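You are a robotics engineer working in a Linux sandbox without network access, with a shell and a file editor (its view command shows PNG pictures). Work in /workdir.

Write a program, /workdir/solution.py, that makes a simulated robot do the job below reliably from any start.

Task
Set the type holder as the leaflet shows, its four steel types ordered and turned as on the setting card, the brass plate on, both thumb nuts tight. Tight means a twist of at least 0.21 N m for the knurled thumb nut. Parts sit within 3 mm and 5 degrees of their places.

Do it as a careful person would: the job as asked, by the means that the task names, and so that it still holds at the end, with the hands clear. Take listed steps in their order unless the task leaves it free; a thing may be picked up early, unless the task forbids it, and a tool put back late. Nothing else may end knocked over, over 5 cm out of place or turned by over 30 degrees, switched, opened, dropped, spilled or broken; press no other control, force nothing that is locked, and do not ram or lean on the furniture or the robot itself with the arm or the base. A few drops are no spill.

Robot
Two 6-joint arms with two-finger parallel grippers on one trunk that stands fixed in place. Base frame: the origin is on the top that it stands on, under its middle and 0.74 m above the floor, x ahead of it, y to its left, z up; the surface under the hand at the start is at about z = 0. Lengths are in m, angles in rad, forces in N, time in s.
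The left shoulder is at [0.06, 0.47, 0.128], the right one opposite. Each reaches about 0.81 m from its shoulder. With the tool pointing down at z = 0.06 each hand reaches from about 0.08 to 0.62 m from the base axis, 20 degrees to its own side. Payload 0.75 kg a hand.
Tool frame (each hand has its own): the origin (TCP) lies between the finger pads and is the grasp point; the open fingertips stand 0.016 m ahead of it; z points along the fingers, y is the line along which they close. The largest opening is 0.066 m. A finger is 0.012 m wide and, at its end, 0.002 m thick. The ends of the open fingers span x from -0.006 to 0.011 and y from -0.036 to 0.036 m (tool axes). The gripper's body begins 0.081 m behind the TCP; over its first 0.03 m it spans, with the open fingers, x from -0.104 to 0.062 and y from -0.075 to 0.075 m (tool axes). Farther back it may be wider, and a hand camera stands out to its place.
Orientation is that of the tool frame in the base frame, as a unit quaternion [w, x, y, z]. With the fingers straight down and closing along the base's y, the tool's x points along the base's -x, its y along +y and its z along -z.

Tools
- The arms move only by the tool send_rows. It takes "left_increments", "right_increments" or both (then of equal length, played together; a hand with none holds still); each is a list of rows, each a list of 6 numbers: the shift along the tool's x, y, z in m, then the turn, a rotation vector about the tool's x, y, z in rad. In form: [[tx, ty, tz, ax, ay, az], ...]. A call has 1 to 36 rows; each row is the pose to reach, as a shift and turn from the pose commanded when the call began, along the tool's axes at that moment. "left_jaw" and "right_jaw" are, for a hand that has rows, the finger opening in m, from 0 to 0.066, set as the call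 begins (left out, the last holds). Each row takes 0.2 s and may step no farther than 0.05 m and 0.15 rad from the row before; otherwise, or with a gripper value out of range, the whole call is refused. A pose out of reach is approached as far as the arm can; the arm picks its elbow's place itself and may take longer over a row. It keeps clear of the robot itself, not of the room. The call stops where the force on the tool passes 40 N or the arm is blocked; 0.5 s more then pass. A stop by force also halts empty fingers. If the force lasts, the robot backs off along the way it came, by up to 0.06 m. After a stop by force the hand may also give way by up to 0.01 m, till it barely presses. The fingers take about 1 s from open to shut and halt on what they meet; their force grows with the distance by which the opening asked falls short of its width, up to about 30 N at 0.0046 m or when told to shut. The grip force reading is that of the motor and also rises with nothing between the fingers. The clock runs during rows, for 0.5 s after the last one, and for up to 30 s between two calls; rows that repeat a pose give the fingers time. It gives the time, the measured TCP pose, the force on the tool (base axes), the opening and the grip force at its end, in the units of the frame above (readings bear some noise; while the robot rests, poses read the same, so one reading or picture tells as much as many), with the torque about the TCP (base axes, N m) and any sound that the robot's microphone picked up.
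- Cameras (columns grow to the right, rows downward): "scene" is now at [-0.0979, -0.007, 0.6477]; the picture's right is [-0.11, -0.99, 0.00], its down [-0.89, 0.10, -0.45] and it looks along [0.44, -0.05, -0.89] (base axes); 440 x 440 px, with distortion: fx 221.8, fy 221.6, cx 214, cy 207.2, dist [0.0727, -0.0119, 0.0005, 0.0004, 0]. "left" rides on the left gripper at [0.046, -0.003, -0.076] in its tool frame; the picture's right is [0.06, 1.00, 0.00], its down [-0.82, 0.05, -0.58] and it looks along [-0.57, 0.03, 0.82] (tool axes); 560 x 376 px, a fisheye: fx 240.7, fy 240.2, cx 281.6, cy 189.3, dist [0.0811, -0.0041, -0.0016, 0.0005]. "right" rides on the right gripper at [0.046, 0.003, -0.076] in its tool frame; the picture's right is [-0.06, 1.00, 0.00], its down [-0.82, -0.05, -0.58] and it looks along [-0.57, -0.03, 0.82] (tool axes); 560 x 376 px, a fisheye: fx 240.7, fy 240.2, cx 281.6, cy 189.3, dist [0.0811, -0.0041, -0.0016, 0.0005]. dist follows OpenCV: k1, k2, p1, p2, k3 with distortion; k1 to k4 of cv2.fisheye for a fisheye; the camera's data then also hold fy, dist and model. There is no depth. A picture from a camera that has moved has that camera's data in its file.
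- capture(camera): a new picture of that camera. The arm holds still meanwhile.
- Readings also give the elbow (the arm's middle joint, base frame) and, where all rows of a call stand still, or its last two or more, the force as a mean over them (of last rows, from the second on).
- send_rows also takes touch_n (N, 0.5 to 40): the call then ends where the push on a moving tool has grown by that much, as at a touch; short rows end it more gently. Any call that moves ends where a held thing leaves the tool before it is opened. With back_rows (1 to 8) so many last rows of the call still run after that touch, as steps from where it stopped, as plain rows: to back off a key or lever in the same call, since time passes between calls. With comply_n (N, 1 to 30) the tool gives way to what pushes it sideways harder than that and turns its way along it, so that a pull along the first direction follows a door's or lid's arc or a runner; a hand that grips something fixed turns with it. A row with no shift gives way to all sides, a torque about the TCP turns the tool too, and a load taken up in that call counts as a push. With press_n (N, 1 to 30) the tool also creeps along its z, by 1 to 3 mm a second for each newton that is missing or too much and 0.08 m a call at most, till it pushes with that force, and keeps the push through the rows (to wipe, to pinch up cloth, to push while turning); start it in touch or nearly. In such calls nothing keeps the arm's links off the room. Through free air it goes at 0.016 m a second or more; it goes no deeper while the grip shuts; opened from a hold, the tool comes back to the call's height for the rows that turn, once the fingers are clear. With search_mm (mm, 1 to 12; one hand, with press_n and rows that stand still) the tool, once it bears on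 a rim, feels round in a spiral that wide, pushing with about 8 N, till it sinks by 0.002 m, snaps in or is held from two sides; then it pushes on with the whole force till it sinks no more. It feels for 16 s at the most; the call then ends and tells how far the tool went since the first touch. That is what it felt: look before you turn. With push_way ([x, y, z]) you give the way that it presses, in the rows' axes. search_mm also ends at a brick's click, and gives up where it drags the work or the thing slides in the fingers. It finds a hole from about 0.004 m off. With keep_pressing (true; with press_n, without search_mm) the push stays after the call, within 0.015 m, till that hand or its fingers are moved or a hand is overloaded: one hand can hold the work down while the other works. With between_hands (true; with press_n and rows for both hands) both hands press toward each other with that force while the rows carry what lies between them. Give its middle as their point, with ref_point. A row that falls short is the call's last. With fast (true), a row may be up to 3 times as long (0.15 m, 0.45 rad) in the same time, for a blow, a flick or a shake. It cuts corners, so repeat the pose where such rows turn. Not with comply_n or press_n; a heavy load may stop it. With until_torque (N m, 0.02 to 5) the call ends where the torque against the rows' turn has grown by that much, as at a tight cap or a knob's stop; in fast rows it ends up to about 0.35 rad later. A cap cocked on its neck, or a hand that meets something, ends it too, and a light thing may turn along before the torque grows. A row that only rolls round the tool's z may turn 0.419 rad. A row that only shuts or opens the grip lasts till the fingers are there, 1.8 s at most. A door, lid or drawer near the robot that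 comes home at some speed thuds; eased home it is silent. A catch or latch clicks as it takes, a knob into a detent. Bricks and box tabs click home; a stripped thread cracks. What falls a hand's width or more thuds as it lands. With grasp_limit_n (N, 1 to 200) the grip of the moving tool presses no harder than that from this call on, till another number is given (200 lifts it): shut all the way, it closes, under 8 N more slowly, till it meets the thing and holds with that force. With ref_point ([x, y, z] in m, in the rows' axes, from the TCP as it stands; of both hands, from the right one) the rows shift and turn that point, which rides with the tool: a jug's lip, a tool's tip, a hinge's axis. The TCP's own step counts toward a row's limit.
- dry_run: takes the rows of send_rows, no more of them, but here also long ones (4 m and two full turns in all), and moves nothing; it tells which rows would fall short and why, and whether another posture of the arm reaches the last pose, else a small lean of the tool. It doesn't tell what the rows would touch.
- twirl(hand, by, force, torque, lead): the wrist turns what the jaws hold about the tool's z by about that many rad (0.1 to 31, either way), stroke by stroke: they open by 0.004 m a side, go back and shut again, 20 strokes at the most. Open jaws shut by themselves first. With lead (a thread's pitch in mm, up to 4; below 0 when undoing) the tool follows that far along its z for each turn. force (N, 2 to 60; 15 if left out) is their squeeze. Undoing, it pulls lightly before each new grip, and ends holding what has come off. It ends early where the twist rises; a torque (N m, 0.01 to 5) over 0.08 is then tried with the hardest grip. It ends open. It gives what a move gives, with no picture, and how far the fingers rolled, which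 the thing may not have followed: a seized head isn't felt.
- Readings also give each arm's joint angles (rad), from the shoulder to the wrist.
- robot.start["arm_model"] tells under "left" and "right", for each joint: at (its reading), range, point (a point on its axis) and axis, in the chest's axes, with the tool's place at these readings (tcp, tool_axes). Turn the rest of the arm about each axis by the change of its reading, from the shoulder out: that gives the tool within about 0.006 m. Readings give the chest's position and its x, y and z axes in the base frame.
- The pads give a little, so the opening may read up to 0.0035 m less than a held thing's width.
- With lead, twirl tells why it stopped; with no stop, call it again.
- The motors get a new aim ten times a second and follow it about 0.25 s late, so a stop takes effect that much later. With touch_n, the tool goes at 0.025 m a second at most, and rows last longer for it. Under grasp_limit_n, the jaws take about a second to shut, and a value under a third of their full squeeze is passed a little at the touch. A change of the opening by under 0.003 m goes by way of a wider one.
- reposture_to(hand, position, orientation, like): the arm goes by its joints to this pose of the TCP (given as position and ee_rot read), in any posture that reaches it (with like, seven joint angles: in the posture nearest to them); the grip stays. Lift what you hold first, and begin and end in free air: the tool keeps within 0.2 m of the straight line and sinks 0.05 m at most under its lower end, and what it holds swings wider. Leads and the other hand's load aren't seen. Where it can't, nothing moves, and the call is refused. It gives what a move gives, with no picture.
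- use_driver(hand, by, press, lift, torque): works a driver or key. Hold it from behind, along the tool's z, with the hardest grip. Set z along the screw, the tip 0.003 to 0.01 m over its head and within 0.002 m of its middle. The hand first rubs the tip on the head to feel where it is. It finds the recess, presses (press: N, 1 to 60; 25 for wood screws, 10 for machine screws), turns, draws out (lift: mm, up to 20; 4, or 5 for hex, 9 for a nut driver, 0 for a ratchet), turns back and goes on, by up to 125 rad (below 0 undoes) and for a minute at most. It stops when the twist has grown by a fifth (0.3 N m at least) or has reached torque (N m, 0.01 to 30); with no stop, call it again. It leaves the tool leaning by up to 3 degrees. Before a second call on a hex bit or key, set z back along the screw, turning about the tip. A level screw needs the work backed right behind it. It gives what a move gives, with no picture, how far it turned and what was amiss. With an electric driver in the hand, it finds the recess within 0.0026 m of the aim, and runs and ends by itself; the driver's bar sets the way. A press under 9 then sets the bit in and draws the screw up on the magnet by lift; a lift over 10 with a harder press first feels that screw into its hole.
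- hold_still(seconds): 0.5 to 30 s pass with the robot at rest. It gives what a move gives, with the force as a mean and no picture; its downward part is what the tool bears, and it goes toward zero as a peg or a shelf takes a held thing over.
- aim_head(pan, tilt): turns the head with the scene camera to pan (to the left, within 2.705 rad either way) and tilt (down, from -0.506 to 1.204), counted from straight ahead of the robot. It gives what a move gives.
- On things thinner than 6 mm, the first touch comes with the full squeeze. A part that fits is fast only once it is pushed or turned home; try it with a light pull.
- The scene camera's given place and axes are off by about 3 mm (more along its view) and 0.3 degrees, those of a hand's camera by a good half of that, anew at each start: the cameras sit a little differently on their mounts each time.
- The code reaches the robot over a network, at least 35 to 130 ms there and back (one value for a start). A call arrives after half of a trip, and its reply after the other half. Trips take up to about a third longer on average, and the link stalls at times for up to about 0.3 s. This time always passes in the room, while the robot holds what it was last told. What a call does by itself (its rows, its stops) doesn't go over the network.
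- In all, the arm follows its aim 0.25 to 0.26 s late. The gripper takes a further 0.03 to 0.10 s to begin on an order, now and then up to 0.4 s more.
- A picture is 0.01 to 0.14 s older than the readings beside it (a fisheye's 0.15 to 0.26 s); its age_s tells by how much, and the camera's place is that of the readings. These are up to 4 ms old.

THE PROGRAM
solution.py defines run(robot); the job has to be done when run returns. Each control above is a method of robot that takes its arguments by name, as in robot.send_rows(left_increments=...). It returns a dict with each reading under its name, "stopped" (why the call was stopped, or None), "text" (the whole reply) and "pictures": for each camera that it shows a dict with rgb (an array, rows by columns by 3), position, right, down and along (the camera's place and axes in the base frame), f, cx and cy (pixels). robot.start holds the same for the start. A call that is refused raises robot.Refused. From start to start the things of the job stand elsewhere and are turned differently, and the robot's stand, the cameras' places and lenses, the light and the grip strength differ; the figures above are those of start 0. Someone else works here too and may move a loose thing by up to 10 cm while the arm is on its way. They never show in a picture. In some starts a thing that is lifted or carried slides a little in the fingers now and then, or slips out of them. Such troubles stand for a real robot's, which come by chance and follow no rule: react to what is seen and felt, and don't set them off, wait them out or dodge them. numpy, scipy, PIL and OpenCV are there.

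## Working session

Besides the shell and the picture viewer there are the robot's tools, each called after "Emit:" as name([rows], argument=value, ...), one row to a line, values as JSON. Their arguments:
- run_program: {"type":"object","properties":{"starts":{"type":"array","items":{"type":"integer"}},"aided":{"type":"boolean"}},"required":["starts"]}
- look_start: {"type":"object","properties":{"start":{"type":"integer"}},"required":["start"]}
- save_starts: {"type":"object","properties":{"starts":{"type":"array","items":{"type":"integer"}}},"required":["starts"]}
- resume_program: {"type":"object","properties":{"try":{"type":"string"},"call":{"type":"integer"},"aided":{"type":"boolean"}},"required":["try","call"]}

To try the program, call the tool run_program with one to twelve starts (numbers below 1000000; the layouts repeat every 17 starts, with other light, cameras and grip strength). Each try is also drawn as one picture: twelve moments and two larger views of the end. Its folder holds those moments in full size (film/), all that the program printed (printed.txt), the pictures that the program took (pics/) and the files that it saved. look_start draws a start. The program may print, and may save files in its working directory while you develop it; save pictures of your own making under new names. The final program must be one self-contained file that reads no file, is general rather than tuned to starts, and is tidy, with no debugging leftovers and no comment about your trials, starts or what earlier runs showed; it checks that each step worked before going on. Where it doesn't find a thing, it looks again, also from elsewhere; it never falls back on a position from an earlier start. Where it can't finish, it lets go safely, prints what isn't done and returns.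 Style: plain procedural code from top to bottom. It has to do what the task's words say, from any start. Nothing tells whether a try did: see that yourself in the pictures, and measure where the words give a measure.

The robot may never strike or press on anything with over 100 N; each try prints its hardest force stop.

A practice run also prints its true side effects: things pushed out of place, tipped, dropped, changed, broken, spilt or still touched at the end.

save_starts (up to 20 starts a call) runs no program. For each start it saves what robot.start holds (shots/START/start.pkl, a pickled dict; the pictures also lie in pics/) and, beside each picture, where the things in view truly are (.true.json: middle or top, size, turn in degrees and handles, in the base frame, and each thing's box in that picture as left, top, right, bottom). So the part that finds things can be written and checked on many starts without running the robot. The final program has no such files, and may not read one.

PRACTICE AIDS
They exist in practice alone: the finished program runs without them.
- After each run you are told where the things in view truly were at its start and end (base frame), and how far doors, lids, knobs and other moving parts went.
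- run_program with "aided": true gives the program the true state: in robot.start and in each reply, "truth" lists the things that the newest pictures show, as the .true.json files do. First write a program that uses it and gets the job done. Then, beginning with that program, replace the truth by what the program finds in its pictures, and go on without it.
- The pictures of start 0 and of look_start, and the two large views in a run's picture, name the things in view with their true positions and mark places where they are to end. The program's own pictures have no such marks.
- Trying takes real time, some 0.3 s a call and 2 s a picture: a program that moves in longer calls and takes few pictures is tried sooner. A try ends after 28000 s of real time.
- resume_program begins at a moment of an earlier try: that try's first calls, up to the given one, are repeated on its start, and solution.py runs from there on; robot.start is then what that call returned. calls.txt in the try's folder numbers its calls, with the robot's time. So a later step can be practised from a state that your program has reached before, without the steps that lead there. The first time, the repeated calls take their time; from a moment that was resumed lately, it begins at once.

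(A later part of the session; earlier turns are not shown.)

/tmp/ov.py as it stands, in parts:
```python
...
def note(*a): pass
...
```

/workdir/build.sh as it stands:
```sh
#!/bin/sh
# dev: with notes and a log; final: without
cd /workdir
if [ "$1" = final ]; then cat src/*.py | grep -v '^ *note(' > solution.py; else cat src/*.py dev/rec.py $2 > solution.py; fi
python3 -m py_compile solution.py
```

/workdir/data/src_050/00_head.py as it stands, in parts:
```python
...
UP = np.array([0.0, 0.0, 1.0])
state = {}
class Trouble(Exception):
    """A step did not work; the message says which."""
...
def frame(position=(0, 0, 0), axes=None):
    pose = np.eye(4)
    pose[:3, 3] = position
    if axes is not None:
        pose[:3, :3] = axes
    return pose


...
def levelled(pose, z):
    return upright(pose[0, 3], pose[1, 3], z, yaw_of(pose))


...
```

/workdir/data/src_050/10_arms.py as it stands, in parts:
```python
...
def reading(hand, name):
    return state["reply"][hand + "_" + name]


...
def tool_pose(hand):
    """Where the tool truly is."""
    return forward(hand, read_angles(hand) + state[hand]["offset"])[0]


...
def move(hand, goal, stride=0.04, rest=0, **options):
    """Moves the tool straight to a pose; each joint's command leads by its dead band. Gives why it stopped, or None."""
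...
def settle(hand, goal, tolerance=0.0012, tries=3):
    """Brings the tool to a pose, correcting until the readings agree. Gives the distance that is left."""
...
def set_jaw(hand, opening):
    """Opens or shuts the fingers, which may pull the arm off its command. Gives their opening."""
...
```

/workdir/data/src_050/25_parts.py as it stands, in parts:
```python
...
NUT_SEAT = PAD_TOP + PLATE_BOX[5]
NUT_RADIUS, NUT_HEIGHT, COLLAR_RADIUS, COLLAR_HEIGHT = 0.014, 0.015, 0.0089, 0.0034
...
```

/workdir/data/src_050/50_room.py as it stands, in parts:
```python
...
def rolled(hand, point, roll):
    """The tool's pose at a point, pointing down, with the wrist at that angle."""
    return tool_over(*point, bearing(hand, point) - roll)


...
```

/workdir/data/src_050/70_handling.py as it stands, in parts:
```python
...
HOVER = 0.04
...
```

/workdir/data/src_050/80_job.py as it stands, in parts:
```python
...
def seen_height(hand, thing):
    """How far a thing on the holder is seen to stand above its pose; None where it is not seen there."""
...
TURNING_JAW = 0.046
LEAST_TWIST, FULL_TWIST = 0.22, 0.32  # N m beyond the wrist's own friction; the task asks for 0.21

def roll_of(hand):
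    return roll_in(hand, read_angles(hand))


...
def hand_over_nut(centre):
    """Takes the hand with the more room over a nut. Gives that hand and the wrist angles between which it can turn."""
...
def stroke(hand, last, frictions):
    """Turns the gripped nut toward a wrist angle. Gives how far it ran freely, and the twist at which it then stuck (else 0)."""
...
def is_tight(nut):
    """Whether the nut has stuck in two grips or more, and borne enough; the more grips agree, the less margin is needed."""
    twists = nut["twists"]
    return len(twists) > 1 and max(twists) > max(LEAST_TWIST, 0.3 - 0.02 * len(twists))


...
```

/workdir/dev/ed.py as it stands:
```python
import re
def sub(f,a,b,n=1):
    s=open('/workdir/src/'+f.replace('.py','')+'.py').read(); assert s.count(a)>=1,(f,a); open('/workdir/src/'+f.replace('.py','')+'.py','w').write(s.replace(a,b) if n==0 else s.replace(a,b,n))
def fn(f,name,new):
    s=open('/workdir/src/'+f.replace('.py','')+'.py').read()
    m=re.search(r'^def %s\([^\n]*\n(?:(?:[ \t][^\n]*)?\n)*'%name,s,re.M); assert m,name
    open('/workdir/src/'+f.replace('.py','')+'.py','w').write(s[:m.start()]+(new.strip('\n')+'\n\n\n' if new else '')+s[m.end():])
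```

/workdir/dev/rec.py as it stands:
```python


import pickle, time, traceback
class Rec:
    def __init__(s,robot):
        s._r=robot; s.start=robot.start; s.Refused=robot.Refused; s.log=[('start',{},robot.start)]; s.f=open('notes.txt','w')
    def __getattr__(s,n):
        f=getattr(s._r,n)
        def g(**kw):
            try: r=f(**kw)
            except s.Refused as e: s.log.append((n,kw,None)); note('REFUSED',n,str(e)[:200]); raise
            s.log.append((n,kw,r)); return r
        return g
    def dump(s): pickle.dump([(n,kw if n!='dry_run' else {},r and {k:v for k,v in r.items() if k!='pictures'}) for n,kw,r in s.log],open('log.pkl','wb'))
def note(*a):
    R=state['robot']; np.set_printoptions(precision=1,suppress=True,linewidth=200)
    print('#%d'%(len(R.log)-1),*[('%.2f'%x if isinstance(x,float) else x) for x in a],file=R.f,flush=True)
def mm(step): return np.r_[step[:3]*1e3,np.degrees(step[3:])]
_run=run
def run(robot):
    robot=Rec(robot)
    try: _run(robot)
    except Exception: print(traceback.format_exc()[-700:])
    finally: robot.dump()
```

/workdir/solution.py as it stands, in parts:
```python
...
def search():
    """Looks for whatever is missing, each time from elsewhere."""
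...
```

```bash
cd /workdir && python3 - <<'EOF'
exec(open('/workdir/dev/ed.py').read())
fn('80_job','tighten','''
def grip_nut(hand, centre, roll):
    """Takes a fresh grip on a nut on its stud, with the wrist at that angle. Tells whether the fingers closed on it."""
    if roll_to(hand, roll, 0.3):
        raise Trouble("the open fingers met something")
    settle(hand, rolled(hand, centre + 0.015 * UP, roll), 0.004, 1)
    settle(hand, rolled(hand, centre, roll), 0.0015, 2)
    return -0.0045 < set_jaw(hand, 0.0) - 2 * NUT_RADIUS < 0.0015


def leave_nut(hand, centre):
    set_jaw(hand, TURNING_JAW)
    move(hand, frame(centre + 0.012 * UP, tool_pose(hand)[:3, :3]), stride=0.01)


def nip_up(hand, centre, first, last):
    """Gives a seated nut a few short, brisk turns; fingers that slip on its knurl take it farther so than slowly."""
    for _ in range(3):
        if grip_nut(hand, centre, first):
            roll_to(hand, min(last, first + 0.8), 0.41)
        leave_nut(hand, centre)


def tighten(nut):
    """Runs a nut down its stud, stroke by stroke, until it holds the twist. Each free stroke centres the hand on the stud."""
    centre = np.r_[nut["pose"][:2, 3], NUT_SEAT + 0.023]
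    hand, first, last = hand_over_nut(centre)
    note("rolls", hand, first, last)
    if last - first < 0.7:
        raise Trouble("there is no room to turn the nut")
    move(hand, frame(centre + 0.015 * UP, tool_pose(hand)[:3, :3]), rest=2)
    seen = seen_height(hand, nut) is not None
    frictions, stuck = [0.1], 0
    for _ in range(int(60 / (last - first)) + 3):
        if not grip_nut(hand, centre, first):
            if reading(hand, "grip_width") < NUT_RADIUS and not seen:
                state["done"].pop()
            raise Trouble("the fingers did not close on the nut")
        ran, twist = stroke(hand, last, frictions)
        if not twist:
            note("centre", (tool_pose(hand)[:3, 3] - centre) * 1e3)
            centre[:2] += 0.6 * np.clip(tool_pose(hand)[:2, 3] - centre[:2], -0.006, 0.006)
        nut["turned"] += ran
        nut["twists"] = nut["twists"] * int(ran < 1.0) + [twist] * int(twist > 0)
        stuck += twist > 0
        leave_nut(hand, centre)
        if is_tight(nut) or stuck > 3:
            break
    if is_tight(nut) and max(nut["twists"]) < AMPLE_TWIST:
        nip_up(hand, centre, first, last)
    move(hand, frame(centre + HOVER * UP, tool_pose(hand)[:3, :3]), stride=0.01, rest=2)
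    note("tightened", is_tight(nut), nut["turned"], np.array(nut["twists"]) * 100)
    nut["pose"] = levelled(nut["pose"], NUT_SEAT)
    height = seen_height(hand, nut) if is_tight(nut) else None
    if height is None or height > (0.006 if nut["turned"] > 32 else 0.002):
        raise Trouble("the nut is not tight on the plate")
    print("The nut is tight: it bore %.2f N m." % max(nut["twists"]))
''')
sub('80_job','LEAST_TWIST, FULL_TWIST = 0.22, 0.32 ','LEAST_TWIST, AMPLE_TWIST, FULL_TWIST = 0.22, 0.3, 0.32 ')
EOF
cat > dev/x_twist2.py <<'EOF'

def true_yaw(nut):
    t = [x for x in state["reply"].get("truth", []) if "nut" in x["name"] and np.linalg.norm(np.array(x["centre"][:2]) - nut["pose"][:2, 3]) < 0.02]
    return t[0]["yaw"] if t else None

_twist_home = twist_home
def twist_home(hand, end, friction):
    nut = state["done"][-1]; y = true_yaw(nut)
    b = _twist_home(hand, end, friction)
    note("YAW slow", y, true_yaw(nut), "borne", b, "friction", friction)
    return b

_send = send
def send(hand, rows, jaw=None, **options):
    r = _send(hand, rows, jaw, **options)
    if len(rows) == 3 and rows[0][5] == 0.035:
        note("   w", reading(hand, "ft_torque")[2], true_yaw(state["done"][-1]))
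    return r

_roll_to = roll_to
def roll_to(hand, angle, pace, **options):
    nut = state["done"][-1]; y, start, r0 = true_yaw(nut), tool_pose(hand), roll_of(hand)
    r = _roll_to(hand, angle, pace, **options)
    if pace > 0.4:
        note("YAW brisk", roll_of(hand) - r0, y, true_yaw(nut), "drift", (tool_pose(hand)[:3, 3] - start[:3, 3]) * 1e3, "z", start[2, 3] * 1e3, "F", reading(hand, "wrist_force"), "w", reading(hand, "grip_width") * 1e3, r and r[:70], [l for l in state["reply"]["text"].split("\n") if "heard" in l])
    return r

_nip_up = nip_up
def nip_up(hand, centre, first, last):
    _nip_up(hand, centre, first, last)
    for _ in range(2):
        if grip_nut(hand, centre, first):
            roll_to(hand, min(last, first + 1.22), 0.41)
        leave_nut(hand, centre)
EOF
./build.sh dev dev/x_twist2.py; grep -H "bore 0.2[0-7]" runs/037_*/printed.txt runs/050_*/printed.txt | cut -c6-70
```

```text
037_start137/printed.txt:The nut is tight: it bore 0.23 N m.
037_start139/printed.txt:The nut is tight: it bore 0.24 N m.
037_start140/printed.txt:The nut is tight: it bore 0.27 N m.
037_start142/printed.txt:The nut is tight: it bore 0.25 N m.
037_start142/printed.txt:The nut is tight: it bore 0.23 N m.
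037_start145/printed.txt:The nut is tight: it bore 0.23 N m.
050_start151/printed.txt:The nut is tight: it bore 0.22 N m.
050_start151/printed.txt:The nut is tight: it bore 0.24 N m.
050_start153/printed.txt:The nut is tight: it bore 0.24 N m.
050_start155/printed.txt:The nut is tight: it bore 0.27 N m.
050_start156/printed.txt:The nut is tight: it bore 0.24 N m.
050_start156/printed.txt:The nut is tight: it bore 0.22 N m.
```

Emit:
run_program(starts=[137,142,145,156,130,139], aided=true)

```text
start 137: the program ran to its end; ended at 1362 s after 1008 calls; force stops 0; side effects: none; picture: runs/052_start137/film.png
truly, at the start (base frame, m): steel type middle [0.153, 0.047, 0.021], turned 79.0 degrees; steel type middle [0.339, 0.211, 0.021], turned 65.0 degrees; steel type middle [0.285, 0.131, 0.021], turned 165.0 degrees; steel type middle [0.335, 0.096, 0.021], turned -69.0 degrees; brass retaining plate middle [0.212, -0.29, 0.017], turned -91.0 degrees; knurled thumb nut middle [0.336, -0.046, 0.008], turned 18.0 degrees; knurled thumb nut middle [0.29, -0.38, 0.008], turned -18.0 degrees; type holder leaflet middle [0.539, -0.273, 0.133], turned -83.0 degrees; setting card middle [0.468, 0.126, 0.089], turned -97.0 degrees
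truly, at the end (base frame, m): steel type middle [0.248, -0.069, 0.045], turned -90.0 degrees; steel type middle [0.248, -0.043, 0.045], turned -90.0 degrees; steel type middle [0.248, -0.017, 0.045], turned -90.0 degrees; steel type middle [0.248, 0.009, 0.045], turned -90.0 degrees; brass retaining plate middle [0.248, -0.029, 0.053], turned -90.0 degrees; knurled thumb nut middle [0.248, -0.115, 0.064], turned -18.0 degrees; knurled thumb nut middle [0.248, 0.055, 0.064], turned -15.0 degrees; type holder leaflet middle [0.539, -0.273, 0.133], turned -83.0 degrees
Trouble: the 3 has slipped out of the fingers.
Trouble: the right arm was stopped on its way (stopped in row 4 (right hand): the held thing left the tool; the commanded pose is now the measured one).
Trouble: the nut is not tight on the plate.
Trouble: the nut is not tight on the plate.
The nut is tight: it bore 0.23 N m.
Trouble: the fingers did not close on the nut.
The nut is tight: it bore 0.23 N m.
Done.

start 142: the program ran to its end; ended at 1014 s after 709 calls; force stops 0; side effects: none; picture: runs/052_start142/film.png
truly, at the start (base frame, m): steel type middle [0.205, 0.236, 0.021], turned 130.0 degrees; steel type middle [0.188, 0.02, 0.021], turned 79.0 degrees; steel type middle [0.465, 0.154, 0.021], turned 68.0 degrees; steel type middle [0.1, -0.001, 0.021], turned 83.0 degrees; brass retaining plate middle [0.263, -0.29, 0.017], turned -90.0 degrees; knurled thumb nut middle [0.371, -0.231, 0.008], turned 62.0 degrees; knurled thumb nut middle [0.316, -0.175, 0.008], turned -150.0 degrees; type holder leaflet middle [0.583, -0.274, 0.133], turned -90.0 degrees; setting card middle [0.64, 0.193, 0.089], turned -91.0 degrees
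truly, at the end (base frame, m): steel type middle [0.298, -0.069, 0.045], turned -90.0 degrees; steel type middle [0.298, -0.043, 0.045], turned -90.0 degrees; steel type middle [0.298, -0.017, 0.045], turned -90.0 degrees; steel type middle [0.298, 0.009, 0.045], turned -90.0 degrees; brass retaining plate middle [0.297, -0.03, 0.053], turned -90.0 degrees; knurled thumb nut middle [0.298, 0.055, 0.064], turned 94.0 degrees; knurled thumb nut middle [0.298, -0.115, 0.064], turned 144.0 degrees
The nut is tight: it bore 0.26 N m.
The nut is tight: it bore 0.25 N m.
Done.

start 145: the program ran to its end; ended at 1233 s after 963 calls; force stops 0; side effects: none; picture: runs/052_start145/film.png
truly, at the start (base frame, m): steel type middle [0.168, 0.045, 0.021], turned 96.0 degrees; steel type middle [0.329, 0.076, 0.021], turned 94.0 degrees; steel type middle [0.384, 0.236, 0.021], turned 6.0 degrees; steel type middle [0.263, 0.353, 0.021], turned 21.0 degrees; brass retaining plate middle [0.213, -0.29, 0.017], turned -90.0 degrees; knurled thumb nut middle [0.074, -0.046, 0.008], turned -96.0 degrees; knurled thumb nut middle [0.064, -0.265, 0.008], turned -142.0 degrees; type holder leaflet middle [0.472, -0.241, 0.133], turned -103.0 degrees; setting card middle [0.518, 0.241, 0.089], turned -105.0 degrees
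truly, at the end (base frame, m): steel type middle [0.248, -0.069, 0.045], turned -90.0 degrees; steel type middle [0.248, -0.043, 0.045], turned -90.0 degrees; steel type middle [0.248, -0.017, 0.045], turned -90.0 degrees; steel type middle [0.248, 0.009, 0.045], turned -90.0 degrees; brass retaining plate middle [0.248, -0.03, 0.053], turned -90.0 degrees; knurled thumb nut middle [0.248, -0.115, 0.064], turned -31.0 degrees; knurled thumb nut middle [0.248, 0.055, 0.064], turned -103.0 degrees; type holder leaflet middle [0.472, -0.241, 0.133], turned -103.0 degrees; setting card middle [0.518, 0.241, 0.089], turned -105.0 degrees
Trouble: the left arm was stopped on its way (stopped in row 3 (left hand): the held thing left the tool; the commanded pose is now the measured one).
Trouble: the 3 has slipped out of the fingers.
Trouble: the right arm was stopped on its way (stopped in row 4 (right hand): the held thing left the tool; the commanded pose is now the measured one).
Trouble: the nut is not where it was.
The nut is tight: it bore 0.27 N m.
Trouble: the nut has slipped out of the fingers.
The nut is tight: it bore 0.25 N m.
Done.

start 156: the program ran to its end; ended at 1149 s after 773 calls; force stops 0; side effects: none; picture: runs/052_start156/film.png
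truly, at the start (base frame, m): steel type middle [0.34, 0.423, 0.021], turned -147.0 degrees; steel type middle [0.127, 0.008, 0.021], turned -97.0 degrees; steel type middle [0.345, 0.313, 0.021], turned 132.0 degrees; steel type middle [0.299, 0.225, 0.021], turned -5.0 degrees; brass retaining plate middle [0.163, -0.19, 0.017], turned -90.0 degrees; knurled thumb nut middle [0.37, 0.128, 0.008], turned -130.0 degrees; knurled thumb nut middle [0.085, -0.233, 0.008], turned 109.0 degrees; type holder leaflet middle [0.46, -0.129, 0.133], turned -86.0 degrees; setting card middle [0.491, 0.354, 0.089], turned -109.0 degrees
truly, at the end (base frame, m): steel type middle [0.198, 0.031, 0.045], turned -90.0 degrees; steel type middle [0.198, 0.057, 0.045], turned -90.0 degrees; steel type middle [0.198, 0.083, 0.045], turned -90.0 degrees; steel type middle [0.198, 0.109, 0.045], turned -90.0 degrees; brass retaining plate middle [0.199, 0.071, 0.053], turned -90.0 degrees; knurled thumb nut middle [0.198, -0.015, 0.064], turned -158.0 degrees; knurled thumb nut middle [0.198, 0.155, 0.064], turned 42.0 degrees; setting card middle [0.491, 0.354, 0.089], turned -109.0 degrees
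Trouble: the nut is not tight on the plate.
The nut is tight: it bore 0.25 N m.
The nut is tight: it bore 0.23 N m.
Done.

start 130: the program ran to its end; ended at 985 s after 689 calls; force stops 0; side effects: none; picture: runs/052_start130/film.png
truly, at the start (base frame, m): steel type middle [0.269, 0.332, 0.021], turned 80.0 degrees; steel type middle [0.247, 0.055, 0.021], turned 89.0 degrees; steel type middle [0.001, 0.27, 0.021], turned 180.0 degrees; steel type middle [0.069, 0.189, 0.021], turned -15.0 degrees; brass retaining plate middle [0.113, -0.19, 0.017], turned -90.0 degrees; knurled thumb nut middle [0.178, -0.236, 0.008], turned 150.0 degrees; knurled thumb nut middle [0.279, -0.254, 0.008], turned -56.0 degrees; type holder leaflet middle [0.46, -0.128, 0.133], turned -83.0 degrees; setting card middle [0.4, 0.274, 0.089], turned -82.0 degrees
truly, at the end (base frame, m): steel type middle [0.148, 0.031, 0.045], turned -90.0 degrees; steel type middle [0.148, 0.057, 0.045], turned -90.0 degrees; steel type middle [0.148, 0.083, 0.045], turned -90.0 degrees; steel type middle [0.148, 0.109, 0.045], turned -90.0 degrees; brass retaining plate middle [0.149, 0.071, 0.053], turned -90.0 degrees; knurled thumb nut middle [0.148, -0.015, 0.064], turned 144.0 degrees; knurled thumb nut middle [0.148, 0.155, 0.064], turned -57.0 degrees; setting card middle [0.4, 0.274, 0.089], turned -82.0 degrees
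The nut is tight: it bore 0.25 N m.
The nut is tight: it bore 0.27 N m.
Done.

start 139: the program ran to its end; ended at 861 s after 581 calls; force stops 0; side effects: none; picture: runs/052_start139/film.png
truly, at the start (base frame, m): steel type middle [0.34, 0.423, 0.021], turned -147.0 degrees; steel type middle [0.127, 0.008, 0.021], turned -97.0 degrees; steel type middle [0.345, 0.313, 0.021], turned 132.0 degrees; steel type middle [0.299, 0.225, 0.021], turned -5.0 degrees; brass retaining plate middle [0.163, -0.19, 0.017], turned -90.0 degrees; knurled thumb nut middle [0.37, 0.128, 0.008], turned -130.0 degrees; knurled thumb nut middle [0.085, -0.233, 0.008], turned 109.0 degrees; type holder leaflet middle [0.46, -0.129, 0.133], turned -86.0 degrees; setting card middle [0.491, 0.354, 0.089], turned -109.0 degrees
truly, at the end (base frame, m): steel type middle [0.198, 0.031, 0.045], turned -90.0 degrees; steel type middle [0.198, 0.057, 0.045], turned -90.0 degrees; steel type middle [0.198, 0.083, 0.045], turned -90.0 degrees; steel type middle [0.198, 0.109, 0.045], turned -90.0 degrees; brass retaining plate middle [0.198, 0.071, 0.053], turned -90.0 degrees; knurled thumb nut middle [0.198, -0.015, 0.064], turned -161.0 degrees; knurled thumb nut middle [0.198, 0.155, 0.064], turned 77.0 degrees; setting card middle [0.491, 0.354, 0.089], turned -109.0 degrees
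The nut is tight: it bore 0.30 N m.
The nut is tight: it bore 0.30 N m.
Done.
```

```bash
cd /workdir; for d in runs/052_*; do echo == $d; grep "YAW\|tightened\|TROUBLE" $d/notes.txt | cut -c1-170; done
```

```text
== runs/052_start130
#384 YAW slow 171.00 157.00 borne 0.22 friction 0.12
#398 YAW slow 156.00 155.00 borne 0.24 friction 0.12
#414 YAW slow 155.00 152.00 borne 0.25 friction 0.12
#422 YAW brisk 0.79 151.00 151.00 drift [ 7.4 -0.9  0. ] z 79.43 F [1.1, -3.5, 0.9] w 23.50 None []
#429 YAW brisk 0.77 151.00 151.00 drift [-3.1  0.8 -0.3] z 77.12 F [-0.6, 1.4, 2.0] w 27.00 None []
#435 YAW brisk 0.78 151.00 148.00 drift [7.2 1.7 0.1] z 78.96 F [3.8, 0.5, 2.2] w 25.40 None []
#441 YAW brisk 1.21 148.00 144.00 drift [11.3 -2.3 -0.7] z 79.68 F [3.2, -5.7, 1.5] w 20.60 None []
#449 YAW brisk 1.21 144.00 144.00 drift [-0.5  0.8 -0.5] z 77.09 F [-0.3, 4.2, 1.5] w 26.90 None []
#452 tightened True 38.39 [22.  24.3 25.3]
#621 YAW slow -33.00 -46.00 borne 0.24 friction 0.10
#647 YAW slow -46.00 -49.00 borne 0.27 friction 0.10
#653 YAW brisk 0.77 -49.00 -51.00 drift [-8.  -5.8  0.6] z 77.84 F [-3.2, -5.2, 0.8] w 23.00 None []
#661 YAW brisk 0.78 -51.00 -51.00 drift [1.5 0.2 0.2] z 81.57 F [0.8, -5.0, 0.5] w 27.30 None []
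#667 YAW brisk 0.78 -51.00 -53.00 drift [-7.4 -5.5  0.2] z 78.44 F [-5.0, -4.6, 0.4] w 23.60 None []
#674 YAW brisk 1.21 -53.00 -55.00 drift [-13.6  -2.8   0.7] z 78.07 F [-8.7, 1.6, 8.3] w 16.80 None []
#682 YAW brisk 1.19 -55.00 -57.00 drift [-13.1  -2.7   0.4] z 80.56 F [-6.7, -2.5, 2.0] w 17.00 None []
#685 tightened True 38.42 [24.5 26.8]
== runs/052_start137
#157 TROUBLE the 3 has slipped out of the fingers
#284 TROUBLE the right arm was stopped on its way (stopped in row 4 (right hand): the held thing left the tool; the commanded pose is now the measured one)
#463 YAW slow 8.00 0.00 borne 0.16 friction 0.10
#478 YAW slow 0.00 -4.00 borne 0.20 friction 0.10
#491 YAW slow -4.00 -4.00 borne 0.14 friction 0.10
#505 YAW slow -4.00 -5.00 borne 0.17 friction 0.10
#508 tightened False 38.61 [15.7 19.7 14.3 17. ]
#508 TROUBLE the nut is not tight on the plate
#529 YAW slow -5.00 -7.00 borne 0.22 friction 0.10
#544 YAW slow -7.00 -8.00 borne 0.18 friction 0.10
#557 YAW slow -8.00 -8.00 borne 0.12 friction 0.10
#570 YAW slow -8.00 -8.00 borne 0.14 friction 0.10
#583 YAW slow -8.00 -9.00 borne 0.09 friction 0.10
#590 YAW slow -11.00 -12.00 borne 0.17 friction 0.10
#593 tightened False 39.65 [15.7 19.7 14.3 17.  21.7 18.3 13.7 17.3]
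#593 TROUBLE the nut is not tight on the plate
#613 YAW slow -12.00 -13.00 borne 0.14 friction 0.10
#629 YAW slow -13.00 -14.00 borne 0.23 friction 0.10
#636 YAW brisk 0.84 -14.00 -17.00 drift [ 9.1 -3.3  0.1] z 77.94 F [3.4, -6.2, 1.2] w 21.70 None []
#643 YAW brisk 0.85 -17.00 -17.00 drift [ 7.3 -2.4 -0.6] z 78.38 F [2.9, -2.0, 4.3] w 24.00 None []
#650 YAW brisk 0.84 -17.00 -17.00 drift [ 8.9 -3.4  0.2] z 79.47 F [2.6, -3.9, 2.1] w 20.60 None []
#657 YAW brisk 1.25 -17.00 -18.00 drift [10.4 -8.2 -0.5] z 78.79 F [2.0, -7.1, 7.7] w 18.00 None []
#665 YAW brisk 1.26 -18.00 -18.00 drift [ 12.  -11.   -0.4] z 79.71 F [0.7, -13.5, 9.1] w 5.80 None []
#668 tightened True 39.86 [15.7 19.7 14.3 17.  21.7 18.3 13.7 17.3 13.7 23.3]
#739 TROUBLE the fingers did not close on the nut
#900 YAW slow 1.00 -4.00 borne 0.23 friction 0.10
#924 YAW slow -4.00 -6.00 borne 0.22 friction 0.10
#938 YAW slow -7.00 -7.00 borne 0.06 friction 0.10
#951 YAW slow -6.00 -7.00 borne 0.18 friction 0.10
#966 YAW slow -7.00 -7.00 borne 0.18 friction 0.10
#973 YAW brisk 0.77 -7.00 -10.00 drift [-7.7 -5.6  0. ] z 78.31 F [-3.1, -2.6, 3.3] w 21.30 None []
#980 YAW brisk 0.75 -10.00 -13.00 drift [-7.1 -5.3 -0. ] z 76.95 F [0.1, -3.2, 0.3] w 23.00 None []
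#987 YAW brisk 0.76 -13.00 -14.00 drift [-7.2 -4.   0.1] z 78.83 F [0.6, -8.6, 0.3] w 22.50 None []
#994 YAW brisk 1.17 -14.00 -14.00 drift [-15.1  -6.    0.1] z 79.89 F [0.0, -1.3, -1.1] w 0.10 stopped in row 3 (left hand): the held thing left the tool; the comman []
#1001 YAW brisk 1.04 -14.00 -15.00 drift [-13.2  -6.4   0.7] z 82.07 F [1.1, -2.3, -0.1] w 0.00 stopped in row 3 (left hand): the held thing left the tool; the comman []
#1004 tightened True 39.16 [23.5 22.2 17.5 18.2]
== runs/052_start139
#378 YAW slow -149.00 -155.00 borne 0.22 friction 0.10
#395 YAW slow -155.00 -161.00 borne 0.30 friction 0.10
#398 tightened True 38.23 [22.3 30. ]
#563 YAW slow 93.00 77.00 borne 0.30 friction 0.10
#574 YAW slow 77.00 77.00 borne 0.23 friction 0.10
#577 tightened True 38.30 [30.3 23.3]
== runs/052_start142
#404 YAW slow 175.00 157.00 borne 0.23 friction 0.10
#417 YAW slow 157.00 156.00 borne 0.26 friction 0.10
#431 YAW slow 156.00 154.00 borne 0.23 friction 0.10
#438 YAW brisk 0.76 154.00 154.00 drift [-1.4  1.  -0. ] z 76.67 F [-2.4, -1.3, 0.1] w 26.70 None []
#445 YAW brisk 0.78 154.00 151.00 drift [ 6.  -1.7  0.3] z 78.52 F [5.6, 2.1, 0.3] w 26.00 None []
#452 YAW brisk 0.76 151.00 151.00 drift [-0.4  0.9  0.8] z 77.62 F [-4.3, -4.0, 0.2] w 26.50 None []
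#458 YAW brisk 1.20 151.00 145.00 drift [ 8.4 -6.5 -0.1] z 78.51 F [2.6, -2.9, 1.2] w 22.60 None []
#465 YAW brisk 1.19 144.00 144.00 drift [0.4 0.2 0.2] z 79.61 F [3.0, 5.7, 0.0] w 27.30 None []
#468 tightened True 38.31 [22.5 25.8 22.5]
#636 YAW slow 113.00 101.00 borne 0.22 friction 0.08
#651 YAW slow 101.00 98.00 borne 0.25 friction 0.08
#667 YAW slow 98.00 97.00 borne 0.22 friction 0.08
#675 YAW brisk 0.76 97.00 96.00 drift [-4.6 -4.8  0.2] z 78.40 F [-2.9, -0.3, 0.3] w 25.40 None []
#682 YAW brisk 0.76 96.00 94.00 drift [-3.6 -4.7 -0.1] z 76.95 F [-1.9, -1.6, 1.0] w 26.10 None []
#688 YAW brisk 0.77 94.00 94.00 drift [ 1.2  1.2 -0.6] z 79.97 F [-0.4, 0.0, 3.8] w 26.60 None []
#695 YAW brisk 1.20 94.00 94.00 drift [ 1.8 -1.   0.1] z 77.28 F [-0.8, 2.4, 0.6] w 26.70 None []
#702 YAW brisk 1.19 94.00 94.00 drift [ 1.2  0.1 -0. ] z 77.14 F [2.0, -2.0, 1.1] w 27.30 None []
#705 tightened True 38.90 [21.7 24.7 22.3]
== runs/052_start145
#115 TROUBLE the left arm was stopped on its way (stopped in row 3 (left hand): the held thing left the tool; the commanded pose is now the measured one)
#236 TROUBLE the 3 has slipped out of the fingers
#457 TROUBLE the right arm was stopped on its way (stopped in row 4 (right hand): the held thing left the tool; the commanded pose is now the measured one)
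#524 TROUBLE the nut is not where it was
#668 YAW slow -14.00 -27.00 borne 0.27 friction 0.10
#691 YAW slow -27.00 -28.00 borne 0.23 friction 0.10
#697 YAW brisk 0.81 -28.00 -28.00 drift [ 5.2 -1.1 -0. ] z 77.44 F [4.0, 1.9, 3.0] w 26.30 None []
#703 YAW brisk 0.82 -28.00 -29.00 drift [ 5.5 -1.3 -0.7] z 78.01 F [3.4, -1.3, 4.2] w 26.10 None []
#710 YAW brisk 0.82 -29.00 -29.00 drift [-0.5  0.4 -0.2] z 76.46 F [0.5, 1.7, 1.9] w 26.70 None []
#717 YAW brisk 1.25 -29.00 -29.00 drift [-2.7  3.4  0.9] z 79.70 F [1.1, 3.5, 0.8] w 27.30 None []
#724 YAW brisk 1.25 -29.00 -31.00 drift [ 11.3 -10.2   0.5] z 79.85 F [6.2, -0.6, -0.3] w 9.50 None []
#727 tightened True 38.15 [27.3 23.3]
#752 TROUBLE the nut has slipped out of the fingers
#886 YAW slow -89.00 -93.00 borne 0.15 friction 0.11
#903 YAW slow -95.00 -99.00 borne 0.25 friction 0.11
#920 YAW slow -99.00 -101.00 borne 0.20 friction 0.11
#928 YAW brisk 0.82 -101.00 -101.00 drift [-0.3  1.7 -0. ] z 75.73 F [-2.1, -2.8, 0.4] w 26.90 None []
#934 YAW brisk 0.81 -101.00 -101.00 drift [-2.2 -0.1  0.2] z 77.69 F [2.3, 7.0, -0.4] w 27.20 None []
#941 YAW brisk 0.82 -101.00 -103.00 drift [ 6.2 -0.6 -0.6] z 77.85 F [4.8, 10.8, 6.2] w 25.60 None []
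#948 YAW brisk 1.24 -103.00 -103.00 drift [-2.5  2.1 -0.1] z 75.46 F [1.5, 4.4, 3.0] w 26.50 None []
#955 YAW brisk 1.25 -103.00 -103.00 drift [-1.6  1.9  0.2] z 78.58 F [-1.2, -5.3, 0.1] w 26.60 None []
#958 tightened True 38.88 [15.5 24.8 19.8]
== runs/052_start156
#392 YAW slow -138.00 -150.00 borne 0.18 friction 0.08
#410 YAW slow -150.00 -151.00 borne 0.16 friction 0.08
#429 YAW slow -151.00 -152.00 borne 0.20 friction 0.08
#447 YAW slow -152.00 -154.00 borne 0.21 friction 0.08
#450 tightened False 38.62 [17.7 16.  20.  21.3]
#450 TROUBLE the nut is not tight on the plate
#474 YAW slow -154.00 -156.00 borne 0.25 friction 0.10
#482 YAW brisk 0.74 -156.00 -156.00 drift [ 0.4  0.4 -0. ] z 79.68 F [-0.3, -4.7, -0.1] w 27.00 None []
#489 YAW brisk 0.76 -156.00 -157.00 drift [-2.4  0.1 -0.5] z 76.57 F [-1.8, 3.2, 1.8] w 26.60 None []
#496 YAW brisk 0.76 -157.00 -157.00 drift [-2.   1.2 -0.4] z 77.40 F [0.4, 1.8, 1.8] w 26.80 None []
#503 YAW brisk 1.19 -157.00 -157.00 drift [-2.8  3.9  0. ] z 77.95 F [-0.7, 3.6, 0.3] w 26.80 None []
#510 YAW brisk 1.18 -157.00 -158.00 drift [-2.3  2.3  0.4] z 79.38 F [-2.2, -2.7, -0.8] w 27.00 None []
#513 tightened True 38.76 [17.7 16.  20.  21.3 25.3]
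#691 YAW slow 67.00 56.00 borne 0.20 friction 0.09
#707 YAW slow 56.00 55.00 borne 0.21 friction 0.09
#721 YAW slow 54.00 54.00 borne 0.17 friction 0.09
#732 YAW slow 52.00 49.00 borne 0.23 friction 0.09
#739 YAW brisk 0.83 49.00 48.00 drift [-3.4 -2.9  0.4] z 79.75 F [0.6, -5.7, -0.2] w 26.60 None []
#746 YAW brisk 0.82 48.00 47.00 drift [-8.1 -6.6  0.9] z 80.16 F [-4.6, -8.5, 0.4] w 21.80 None []
#753 YAW brisk 0.83 47.00 45.00 drift [-7.5 -6.9  0.2] z 81.33 F [-4.4, -7.3, 0.2] w 22.60 None []
#760 YAW brisk 1.24 45.00 45.00 drift [ 1.5 -0.6  0. ] z 82.00 F [1.9, -2.2, -0.7] w 27.10 None []
#766 YAW brisk 1.27 45.00 42.00 drift [-13.7  -4.2   0.3] z 78.76 F [-10.1, 1.5, 10.6] w 16.10 None []
#769 tightened True 39.48 [19.7 21.  16.7 23. ]
```

```bash
cd /workdir && cat build.sh && diff -r data/src_050 src; ls data | head -50
```

```text
#!/bin/sh
# dev: with notes and a log; final: without
cd /workdir
if [ "$1" = final ]; then cat src/*.py | grep -v '^ *note(' > solution.py; else cat src/*.py dev/rec.py $2 > solution.py; fi
python3 -m py_compile solution.py
diff -r data/src_050/80_job.py src/80_job.py
114c114
< LEAST_TWIST, FULL_TWIST = 0.22, 0.32  # N m beyond the wrist's own friction; the task asks for 0.21
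---
> LEAST_TWIST, AMPLE_TWIST, FULL_TWIST = 0.22, 0.3, 0.32  # N m beyond the wrist's own friction; the task asks for 0.21
206a207,228
> def grip_nut(hand, centre, roll):
>     """Takes a fresh grip on a nut on its stud, with the wrist at that angle. Tells whether the fingers closed on it."""
>     if roll_to(hand, roll, 0.3):
>         raise Trouble("the open fingers met something")
>     settle(hand, rolled(hand, centre + 0.015 * UP, roll), 0.004, 1)
>     settle(hand, rolled(hand, centre, roll), 0.0015, 2)
>     return -0.0045 < set_jaw(hand, 0.0) - 2 * NUT_RADIUS < 0.0015
> 
> 
> def leave_nut(hand, centre):
>     set_jaw(hand, TURNING_JAW)
>     move(hand, frame(centre + 0.012 * UP, tool_pose(hand)[:3, :3]), stride=0.01)
> 
> 
> def nip_up(hand, centre, first, last):
>     """Gives a seated nut a few short, brisk turns; fingers that slip on its knurl take it farther so than slowly."""
>     for _ in range(3):
>         if grip_nut(hand, centre, first):
>             roll_to(hand, min(last, first + 0.8), 0.41)
>         leave_nut(hand, centre)
> 
> 
218,224c240,241
<         if roll_to(hand, first, 0.3):
<             raise Trouble("the open fingers met something")
<         settle(hand, rolled(hand, centre + 0.015 * UP, first), 0.004, 1)
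<         settle(hand, rolled(hand, centre, first), 0.0015, 2)
<         width = set_jaw(hand, 0.0)
<         if not -0.0045 < width - 2 * NUT_RADIUS < 0.0015:
<             if width < NUT_RADIUS and not seen:
---
>         if not grip_nut(hand, centre, first):
>             if reading(hand, "grip_width") < NUT_RADIUS and not seen:
234,235c251
<         set_jaw(hand, TURNING_JAW)
<         move(hand, frame(centre + 0.012 * UP, tool_pose(hand)[:3, :3]), stride=0.01)
---
>         leave_nut(hand, centre)
237a254,255
>     if is_tight(nut) and max(nut["twists"]) < AMPLE_TWIST:
>         nip_up(hand, centre, first, last)
body.pkl
drop0.pkl
drop1.pkl
drop2.pkl
drop3.pkl
drop4.pkl
drop5.pkl
dropplate0.pkl
dropplate1.pkl
dropplate10.pkl
dropplate3.pkl
dropplate4.pkl
dropplate5.pkl
dropplate8.pkl
final_050.py
nuts_low.pkl
over107.pkl
src_017
src_018
src_019
src_023
src_027
src_031
src_034
src_037
src_047
src_050
state122.pkl
state42.pkl
```

```bash
cd /workdir && ./build.sh final && wc solution.py && awk 'length>140' solution.py | wc -l && grep -n 'note' solution.py; sed -n 105,300p src/80_job.py; python3 -m pyflakes solution.py 2>&1 | head
```

```text
 1940 11967 93600 solution.py
0
1135:    """Looks closely at a spot and notes the thing there. A doubtful sight has to be borne out from another side."""
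    place = apply(state["holder"], (0, stud, THREAD_START))
    thing = min(standing(*NUTS), key=lambda nut: np.linalg.norm(nut["pose"][:3, 3] - place))
    thing.update(stud=stud, turned=0.0, twists=[])
    set_on_holder(thing, [upright(*place, yaw) for yaw in np.arange(12) * np.pi / 6], STUD_TOP - THREAD_START, 0.007)


# ---------------------------------------------------------------- tightening

TURNING_JAW = 0.046
LEAST_TWIST, AMPLE_TWIST, FULL_TWIST = 0.22, 0.3, 0.32  # N m beyond the wrist's own friction; the task asks for 0.21


def roll_of(hand):
    return roll_in(hand, read_angles(hand))


def roll_to(hand, angle, pace, **options):
    """Rolls the wrist alone, by that much a row. Gives why it stopped, or None."""
    before, by = read_angles(hand), angle - roll_of(hand)
    count, stopped = int(abs(by) / pace) + 1, None
    for rows in np.array_split(np.arange(count), count // 36 + 1):
        stopped = stopped or send(hand, [(0, 0, 0, 0, 0, by * (i + 1) / count) for i in range(len(rows))], **options)
    lead = np.clip(state[hand]["lead"] + before - read_angles(hand), -1.5 * DEAD_BAND, 1.5 * DEAD_BAND)
    state[hand]["lead"] = np.r_[lead[:5], 0] * (not stopped)
    return stopped


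def free_rolls(hand, centre):
    """The longest run of wrist angles at which the gripper over a nut keeps clear of everything."""
    points, runs = gripper_points(TURNING_JAW), [[]]
    for roll in np.arange(-2.7, 2.71, 0.15):
        pose = rolled(hand, centre, roll)
        reached = posture(hand, pose) is not None and posture(hand, shifted(pose, HOVER * UP), 0.02) is not None
        if reached and clearance(apply(pose, points[points[:, 2] < -0.03]), solids()) > 0.018:
            runs[-1].append(roll)
        else:
            runs.append([])
    return max(runs, key=len)


def allowed_roll(hand, centre, rolls):
    """How far along these wrist angles the robot lets the hand roll."""
    while len(rolls) > 1 and objection(hand, [rolled(hand, centre, roll) for roll in rolls]):
        rolls = rolls[:max(1, len(rolls) - 2)]
    return rolls[-1]


def hand_over_nut(centre):
    """Takes the hand with the more room over a nut. Gives that hand and the wrist angles between which it can turn."""
    room, used = {hand: free_rolls(hand, centre) for hand in HANDS}, [hand for hand, _ in state["tried"]]
    cost = {hand: 10 * used.count(hand) + 20 * distance(tool_pose(hand), frame(centre)) - min(len(room[hand]), 24) for hand in HANDS}
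    for hand in sorted(HANDS, key=cost.get):
        rolls, middle = room[hand], len(room[hand]) // 2
        if len(rolls) < 6:
            continue
        use(hand)
        route = free_route(hand, rolled(hand, centre + HOVER * UP, rolls[middle]), TURNING_JAW)
        if route:
            state["tried"].append((hand, frame(centre)))
            follow(hand, route, TURNING_JAW)
            return hand, allowed_roll(hand, centre, rolls[middle::-1]), allowed_roll(hand, centre, rolls[middle:])
    raise Trouble("there is no room to turn the nut")


def twist_home(hand, end, friction):
    """Turns the gripped nut on in small steps, to the full twist or till the fingers slip. Gives the twist that it bore."""
    twists, start, borne = [0.0, 0.0], tool_pose(hand), 0.0
    for step in range(20):
        send(hand, [(0, 0, 0, 0, 0, 0.035)] * 3)
        twists.append(reading(hand, "ft_torque")[2] - friction)
        note("twist", "%.3f" % roll_of(hand), twists[-1], reading(hand, "grip_width") * 1e3, tool_pose(hand)[:3, 3] * 1e3, [l for l in state["reply"]["text"].split("\n") if "heard" in l])
        borne = max(borne, np.mean(twists[-3:]))
        free, past_peak = step > 4 and borne < 0.09, borne > LEAST_TWIST and np.mean(twists[-2:]) < borne - 0.08
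        if borne > FULL_TWIST or free or past_peak or roll_of(hand) > end or distance(start, tool_pose(hand)) > 0.0025:
            break
    return borne


def stroke(hand, last, frictions):
    """Turns the gripped nut toward a wrist angle. Gives how far it ran freely, and the twist at which it then stuck (else 0)."""
    start, first = tool_pose(hand), roll_of(hand)
    while roll_of(hand) < last - 0.1 and distance(start, tool_pose(hand)) < 0.005:
        stopped = roll_to(hand, last, 0.08, until_torque=0.1)
        note("stroke", roll_of(hand), reading(hand, "ft_torque")[2], (tool_pose(hand)[:3, 3] - start[:3, 3]) * 1e3, reading(hand, "wrist_force"), stopped and stopped[:70])
        if not stopped:
            frictions.append(reading(hand, "ft_torque")[2])
            break
        if "torque" not in stopped:
            raise Trouble("turning the nut was stopped (%s)" % stopped)
        ran = roll_of(hand) - first
        twist = twist_home(hand, last + 0.1, max(0.08, np.median(frictions)))
        if twist > 0.13:
            return ran, twist
    return roll_of(hand) - first, 0.0


def is_tight(nut):
    """Whether the nut has stuck in two grips or more, and borne enough; the more grips agree, the less margin is needed."""
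    twists = nut["twists"]
    return len(twists) > 1 and max(twists) > max(LEAST_TWIST, 0.3 - 0.02 * len(twists))


def grip_nut(hand, centre, roll):
    """Takes a fresh grip on a nut on its stud, with the wrist at that angle. Tells whether the fingers closed on it."""
    if roll_to(hand, roll, 0.3):
        raise Trouble("the open fingers met something")
    settle(hand, rolled(hand, centre + 0.015 * UP, roll), 0.004, 1)
    settle(hand, rolled(hand, centre, roll), 0.0015, 2)
    return -0.0045 < set_jaw(hand, 0.0) - 2 * NUT_RADIUS < 0.0015


def leave_nut(hand, centre):
    set_jaw(hand, TURNING_JAW)
    move(hand, frame(centre + 0.012 * UP, tool_pose(hand)[:3, :3]), stride=0.01)


def nip_up(hand, centre, first, last):
    """Gives a seated nut a few short, brisk turns; fingers that slip on its knurl take it farther so than slowly."""
    for _ in range(3):
        if grip_nut(hand, centre, first):
            roll_to(hand, min(last, first + 0.8), 0.41)
        leave_nut(hand, centre)


def tighten(nut):
    """Runs a nut down its stud, stroke by stroke, until it holds the twist. Each free stroke centres the hand on the stud."""
    centre = np.r_[nut["pose"][:2, 3], NUT_SEAT + 0.023]
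    hand, first, last = hand_over_nut(centre)
    note("rolls", hand, first, last)
    if last - first < 0.7:
        raise Trouble("there is no room to turn the nut")
    move(hand, frame(centre + 0.015 * UP, tool_pose(hand)[:3, :3]), rest=2)
    seen = seen_height(hand, nut) is not None
    frictions, stuck = [0.1], 0
    for _ in range(int(60 / (last - first)) + 3):
        if not grip_nut(hand, centre, first):
            if reading(hand, "grip_width") < NUT_RADIUS and not seen:
                state["done"].pop()
            raise Trouble("the fingers did not close on the nut")
        ran, twist = stroke(hand, last, frictions)
        if not twist:
            note("centre", (tool_pose(hand)[:3, 3] - centre) * 1e3)
            centre[:2] += 0.6 * np.clip(tool_pose(hand)[:2, 3] - centre[:2], -0.006, 0.006)
        nut["turned"] += ran
        nut["twists"] = nut["twists"] * int(ran < 1.0) + [twist] * int(twist > 0)
        stuck += twist > 0
        leave_nut(hand, centre)
        if is_tight(nut) or stuck > 3:
            break
    if is_tight(nut) and max(nut["twists"]) < AMPLE_TWIST:
        nip_up(hand, centre, first, last)
    move(hand, frame(centre + HOVER * UP, tool_pose(hand)[:3, :3]), stride=0.01, rest=2)
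    note("tightened", is_tight(nut), nut["turned"], np.array(nut["twists"]) * 100)
    nut["pose"] = levelled(nut["pose"], NUT_SEAT)
    height = seen_height(hand, nut) if is_tight(nut) else None
    if height is None or height > (0.006 if nut["turned"] > 32 else 0.002):
        raise Trouble("the nut is not tight on the plate")
    print("The nut is tight: it bore %.2f N m." % max(nut["twists"]))


def screw_on(stud):
    if state["done"][-1].get("stud") != stud:
        set_nut(stud)
        state["tried"] = []
    tighten(state["done"][-1])


# ---------------------------------------------------------------- the job

def persist(step, *arguments):
    """Does a step; where it goes wrong, clears the hands and begins it anew. Tells whether it got done."""
    state["tried"] = []
    for attempt in range(14):
        try:
            if attempt:
                for hand in HANDS:
                    free_hand(hand)
            step(*arguments)
            return True
        except Trouble as trouble:
            note("TROUBLE", trouble)
            print("Trouble: %s." % trouble)
    return False


def prepare():
    state.update(fixed=robot_solids(), things=[])
    view = find_fixtures()
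    for hand in HANDS[::-1]:
        calibrate(hand)
    find_small_things(view, [])


def withdraw():
    for hand in HANDS:
        free_hand(hand)
python3.13: No module named pyflakes
```

```bash
cd /workdir && cp -r src data/src_053 && cp solution.py data/final_053.py && python3 - <<'E'
import ast,re
s=open('solution.py').read()
t=ast.parse(s)
names=[n.name for n in t.body if isinstance(n,ast.FunctionDef)]
for n in t.body:
    if isinstance(n,ast.Assign):
        for x in ast.walk(n.targets[0]):
            if isinstance(x,ast.Name): names.append(x.id)
print([n for n in names if len(re.findall(r'\b'+n+r'\b',s))<2])
print([l for l in s.split('\n') if re.search(r'open\(|pickle|imwrite|truth|\.save',l)])
E
```

```text
[]
[]
```

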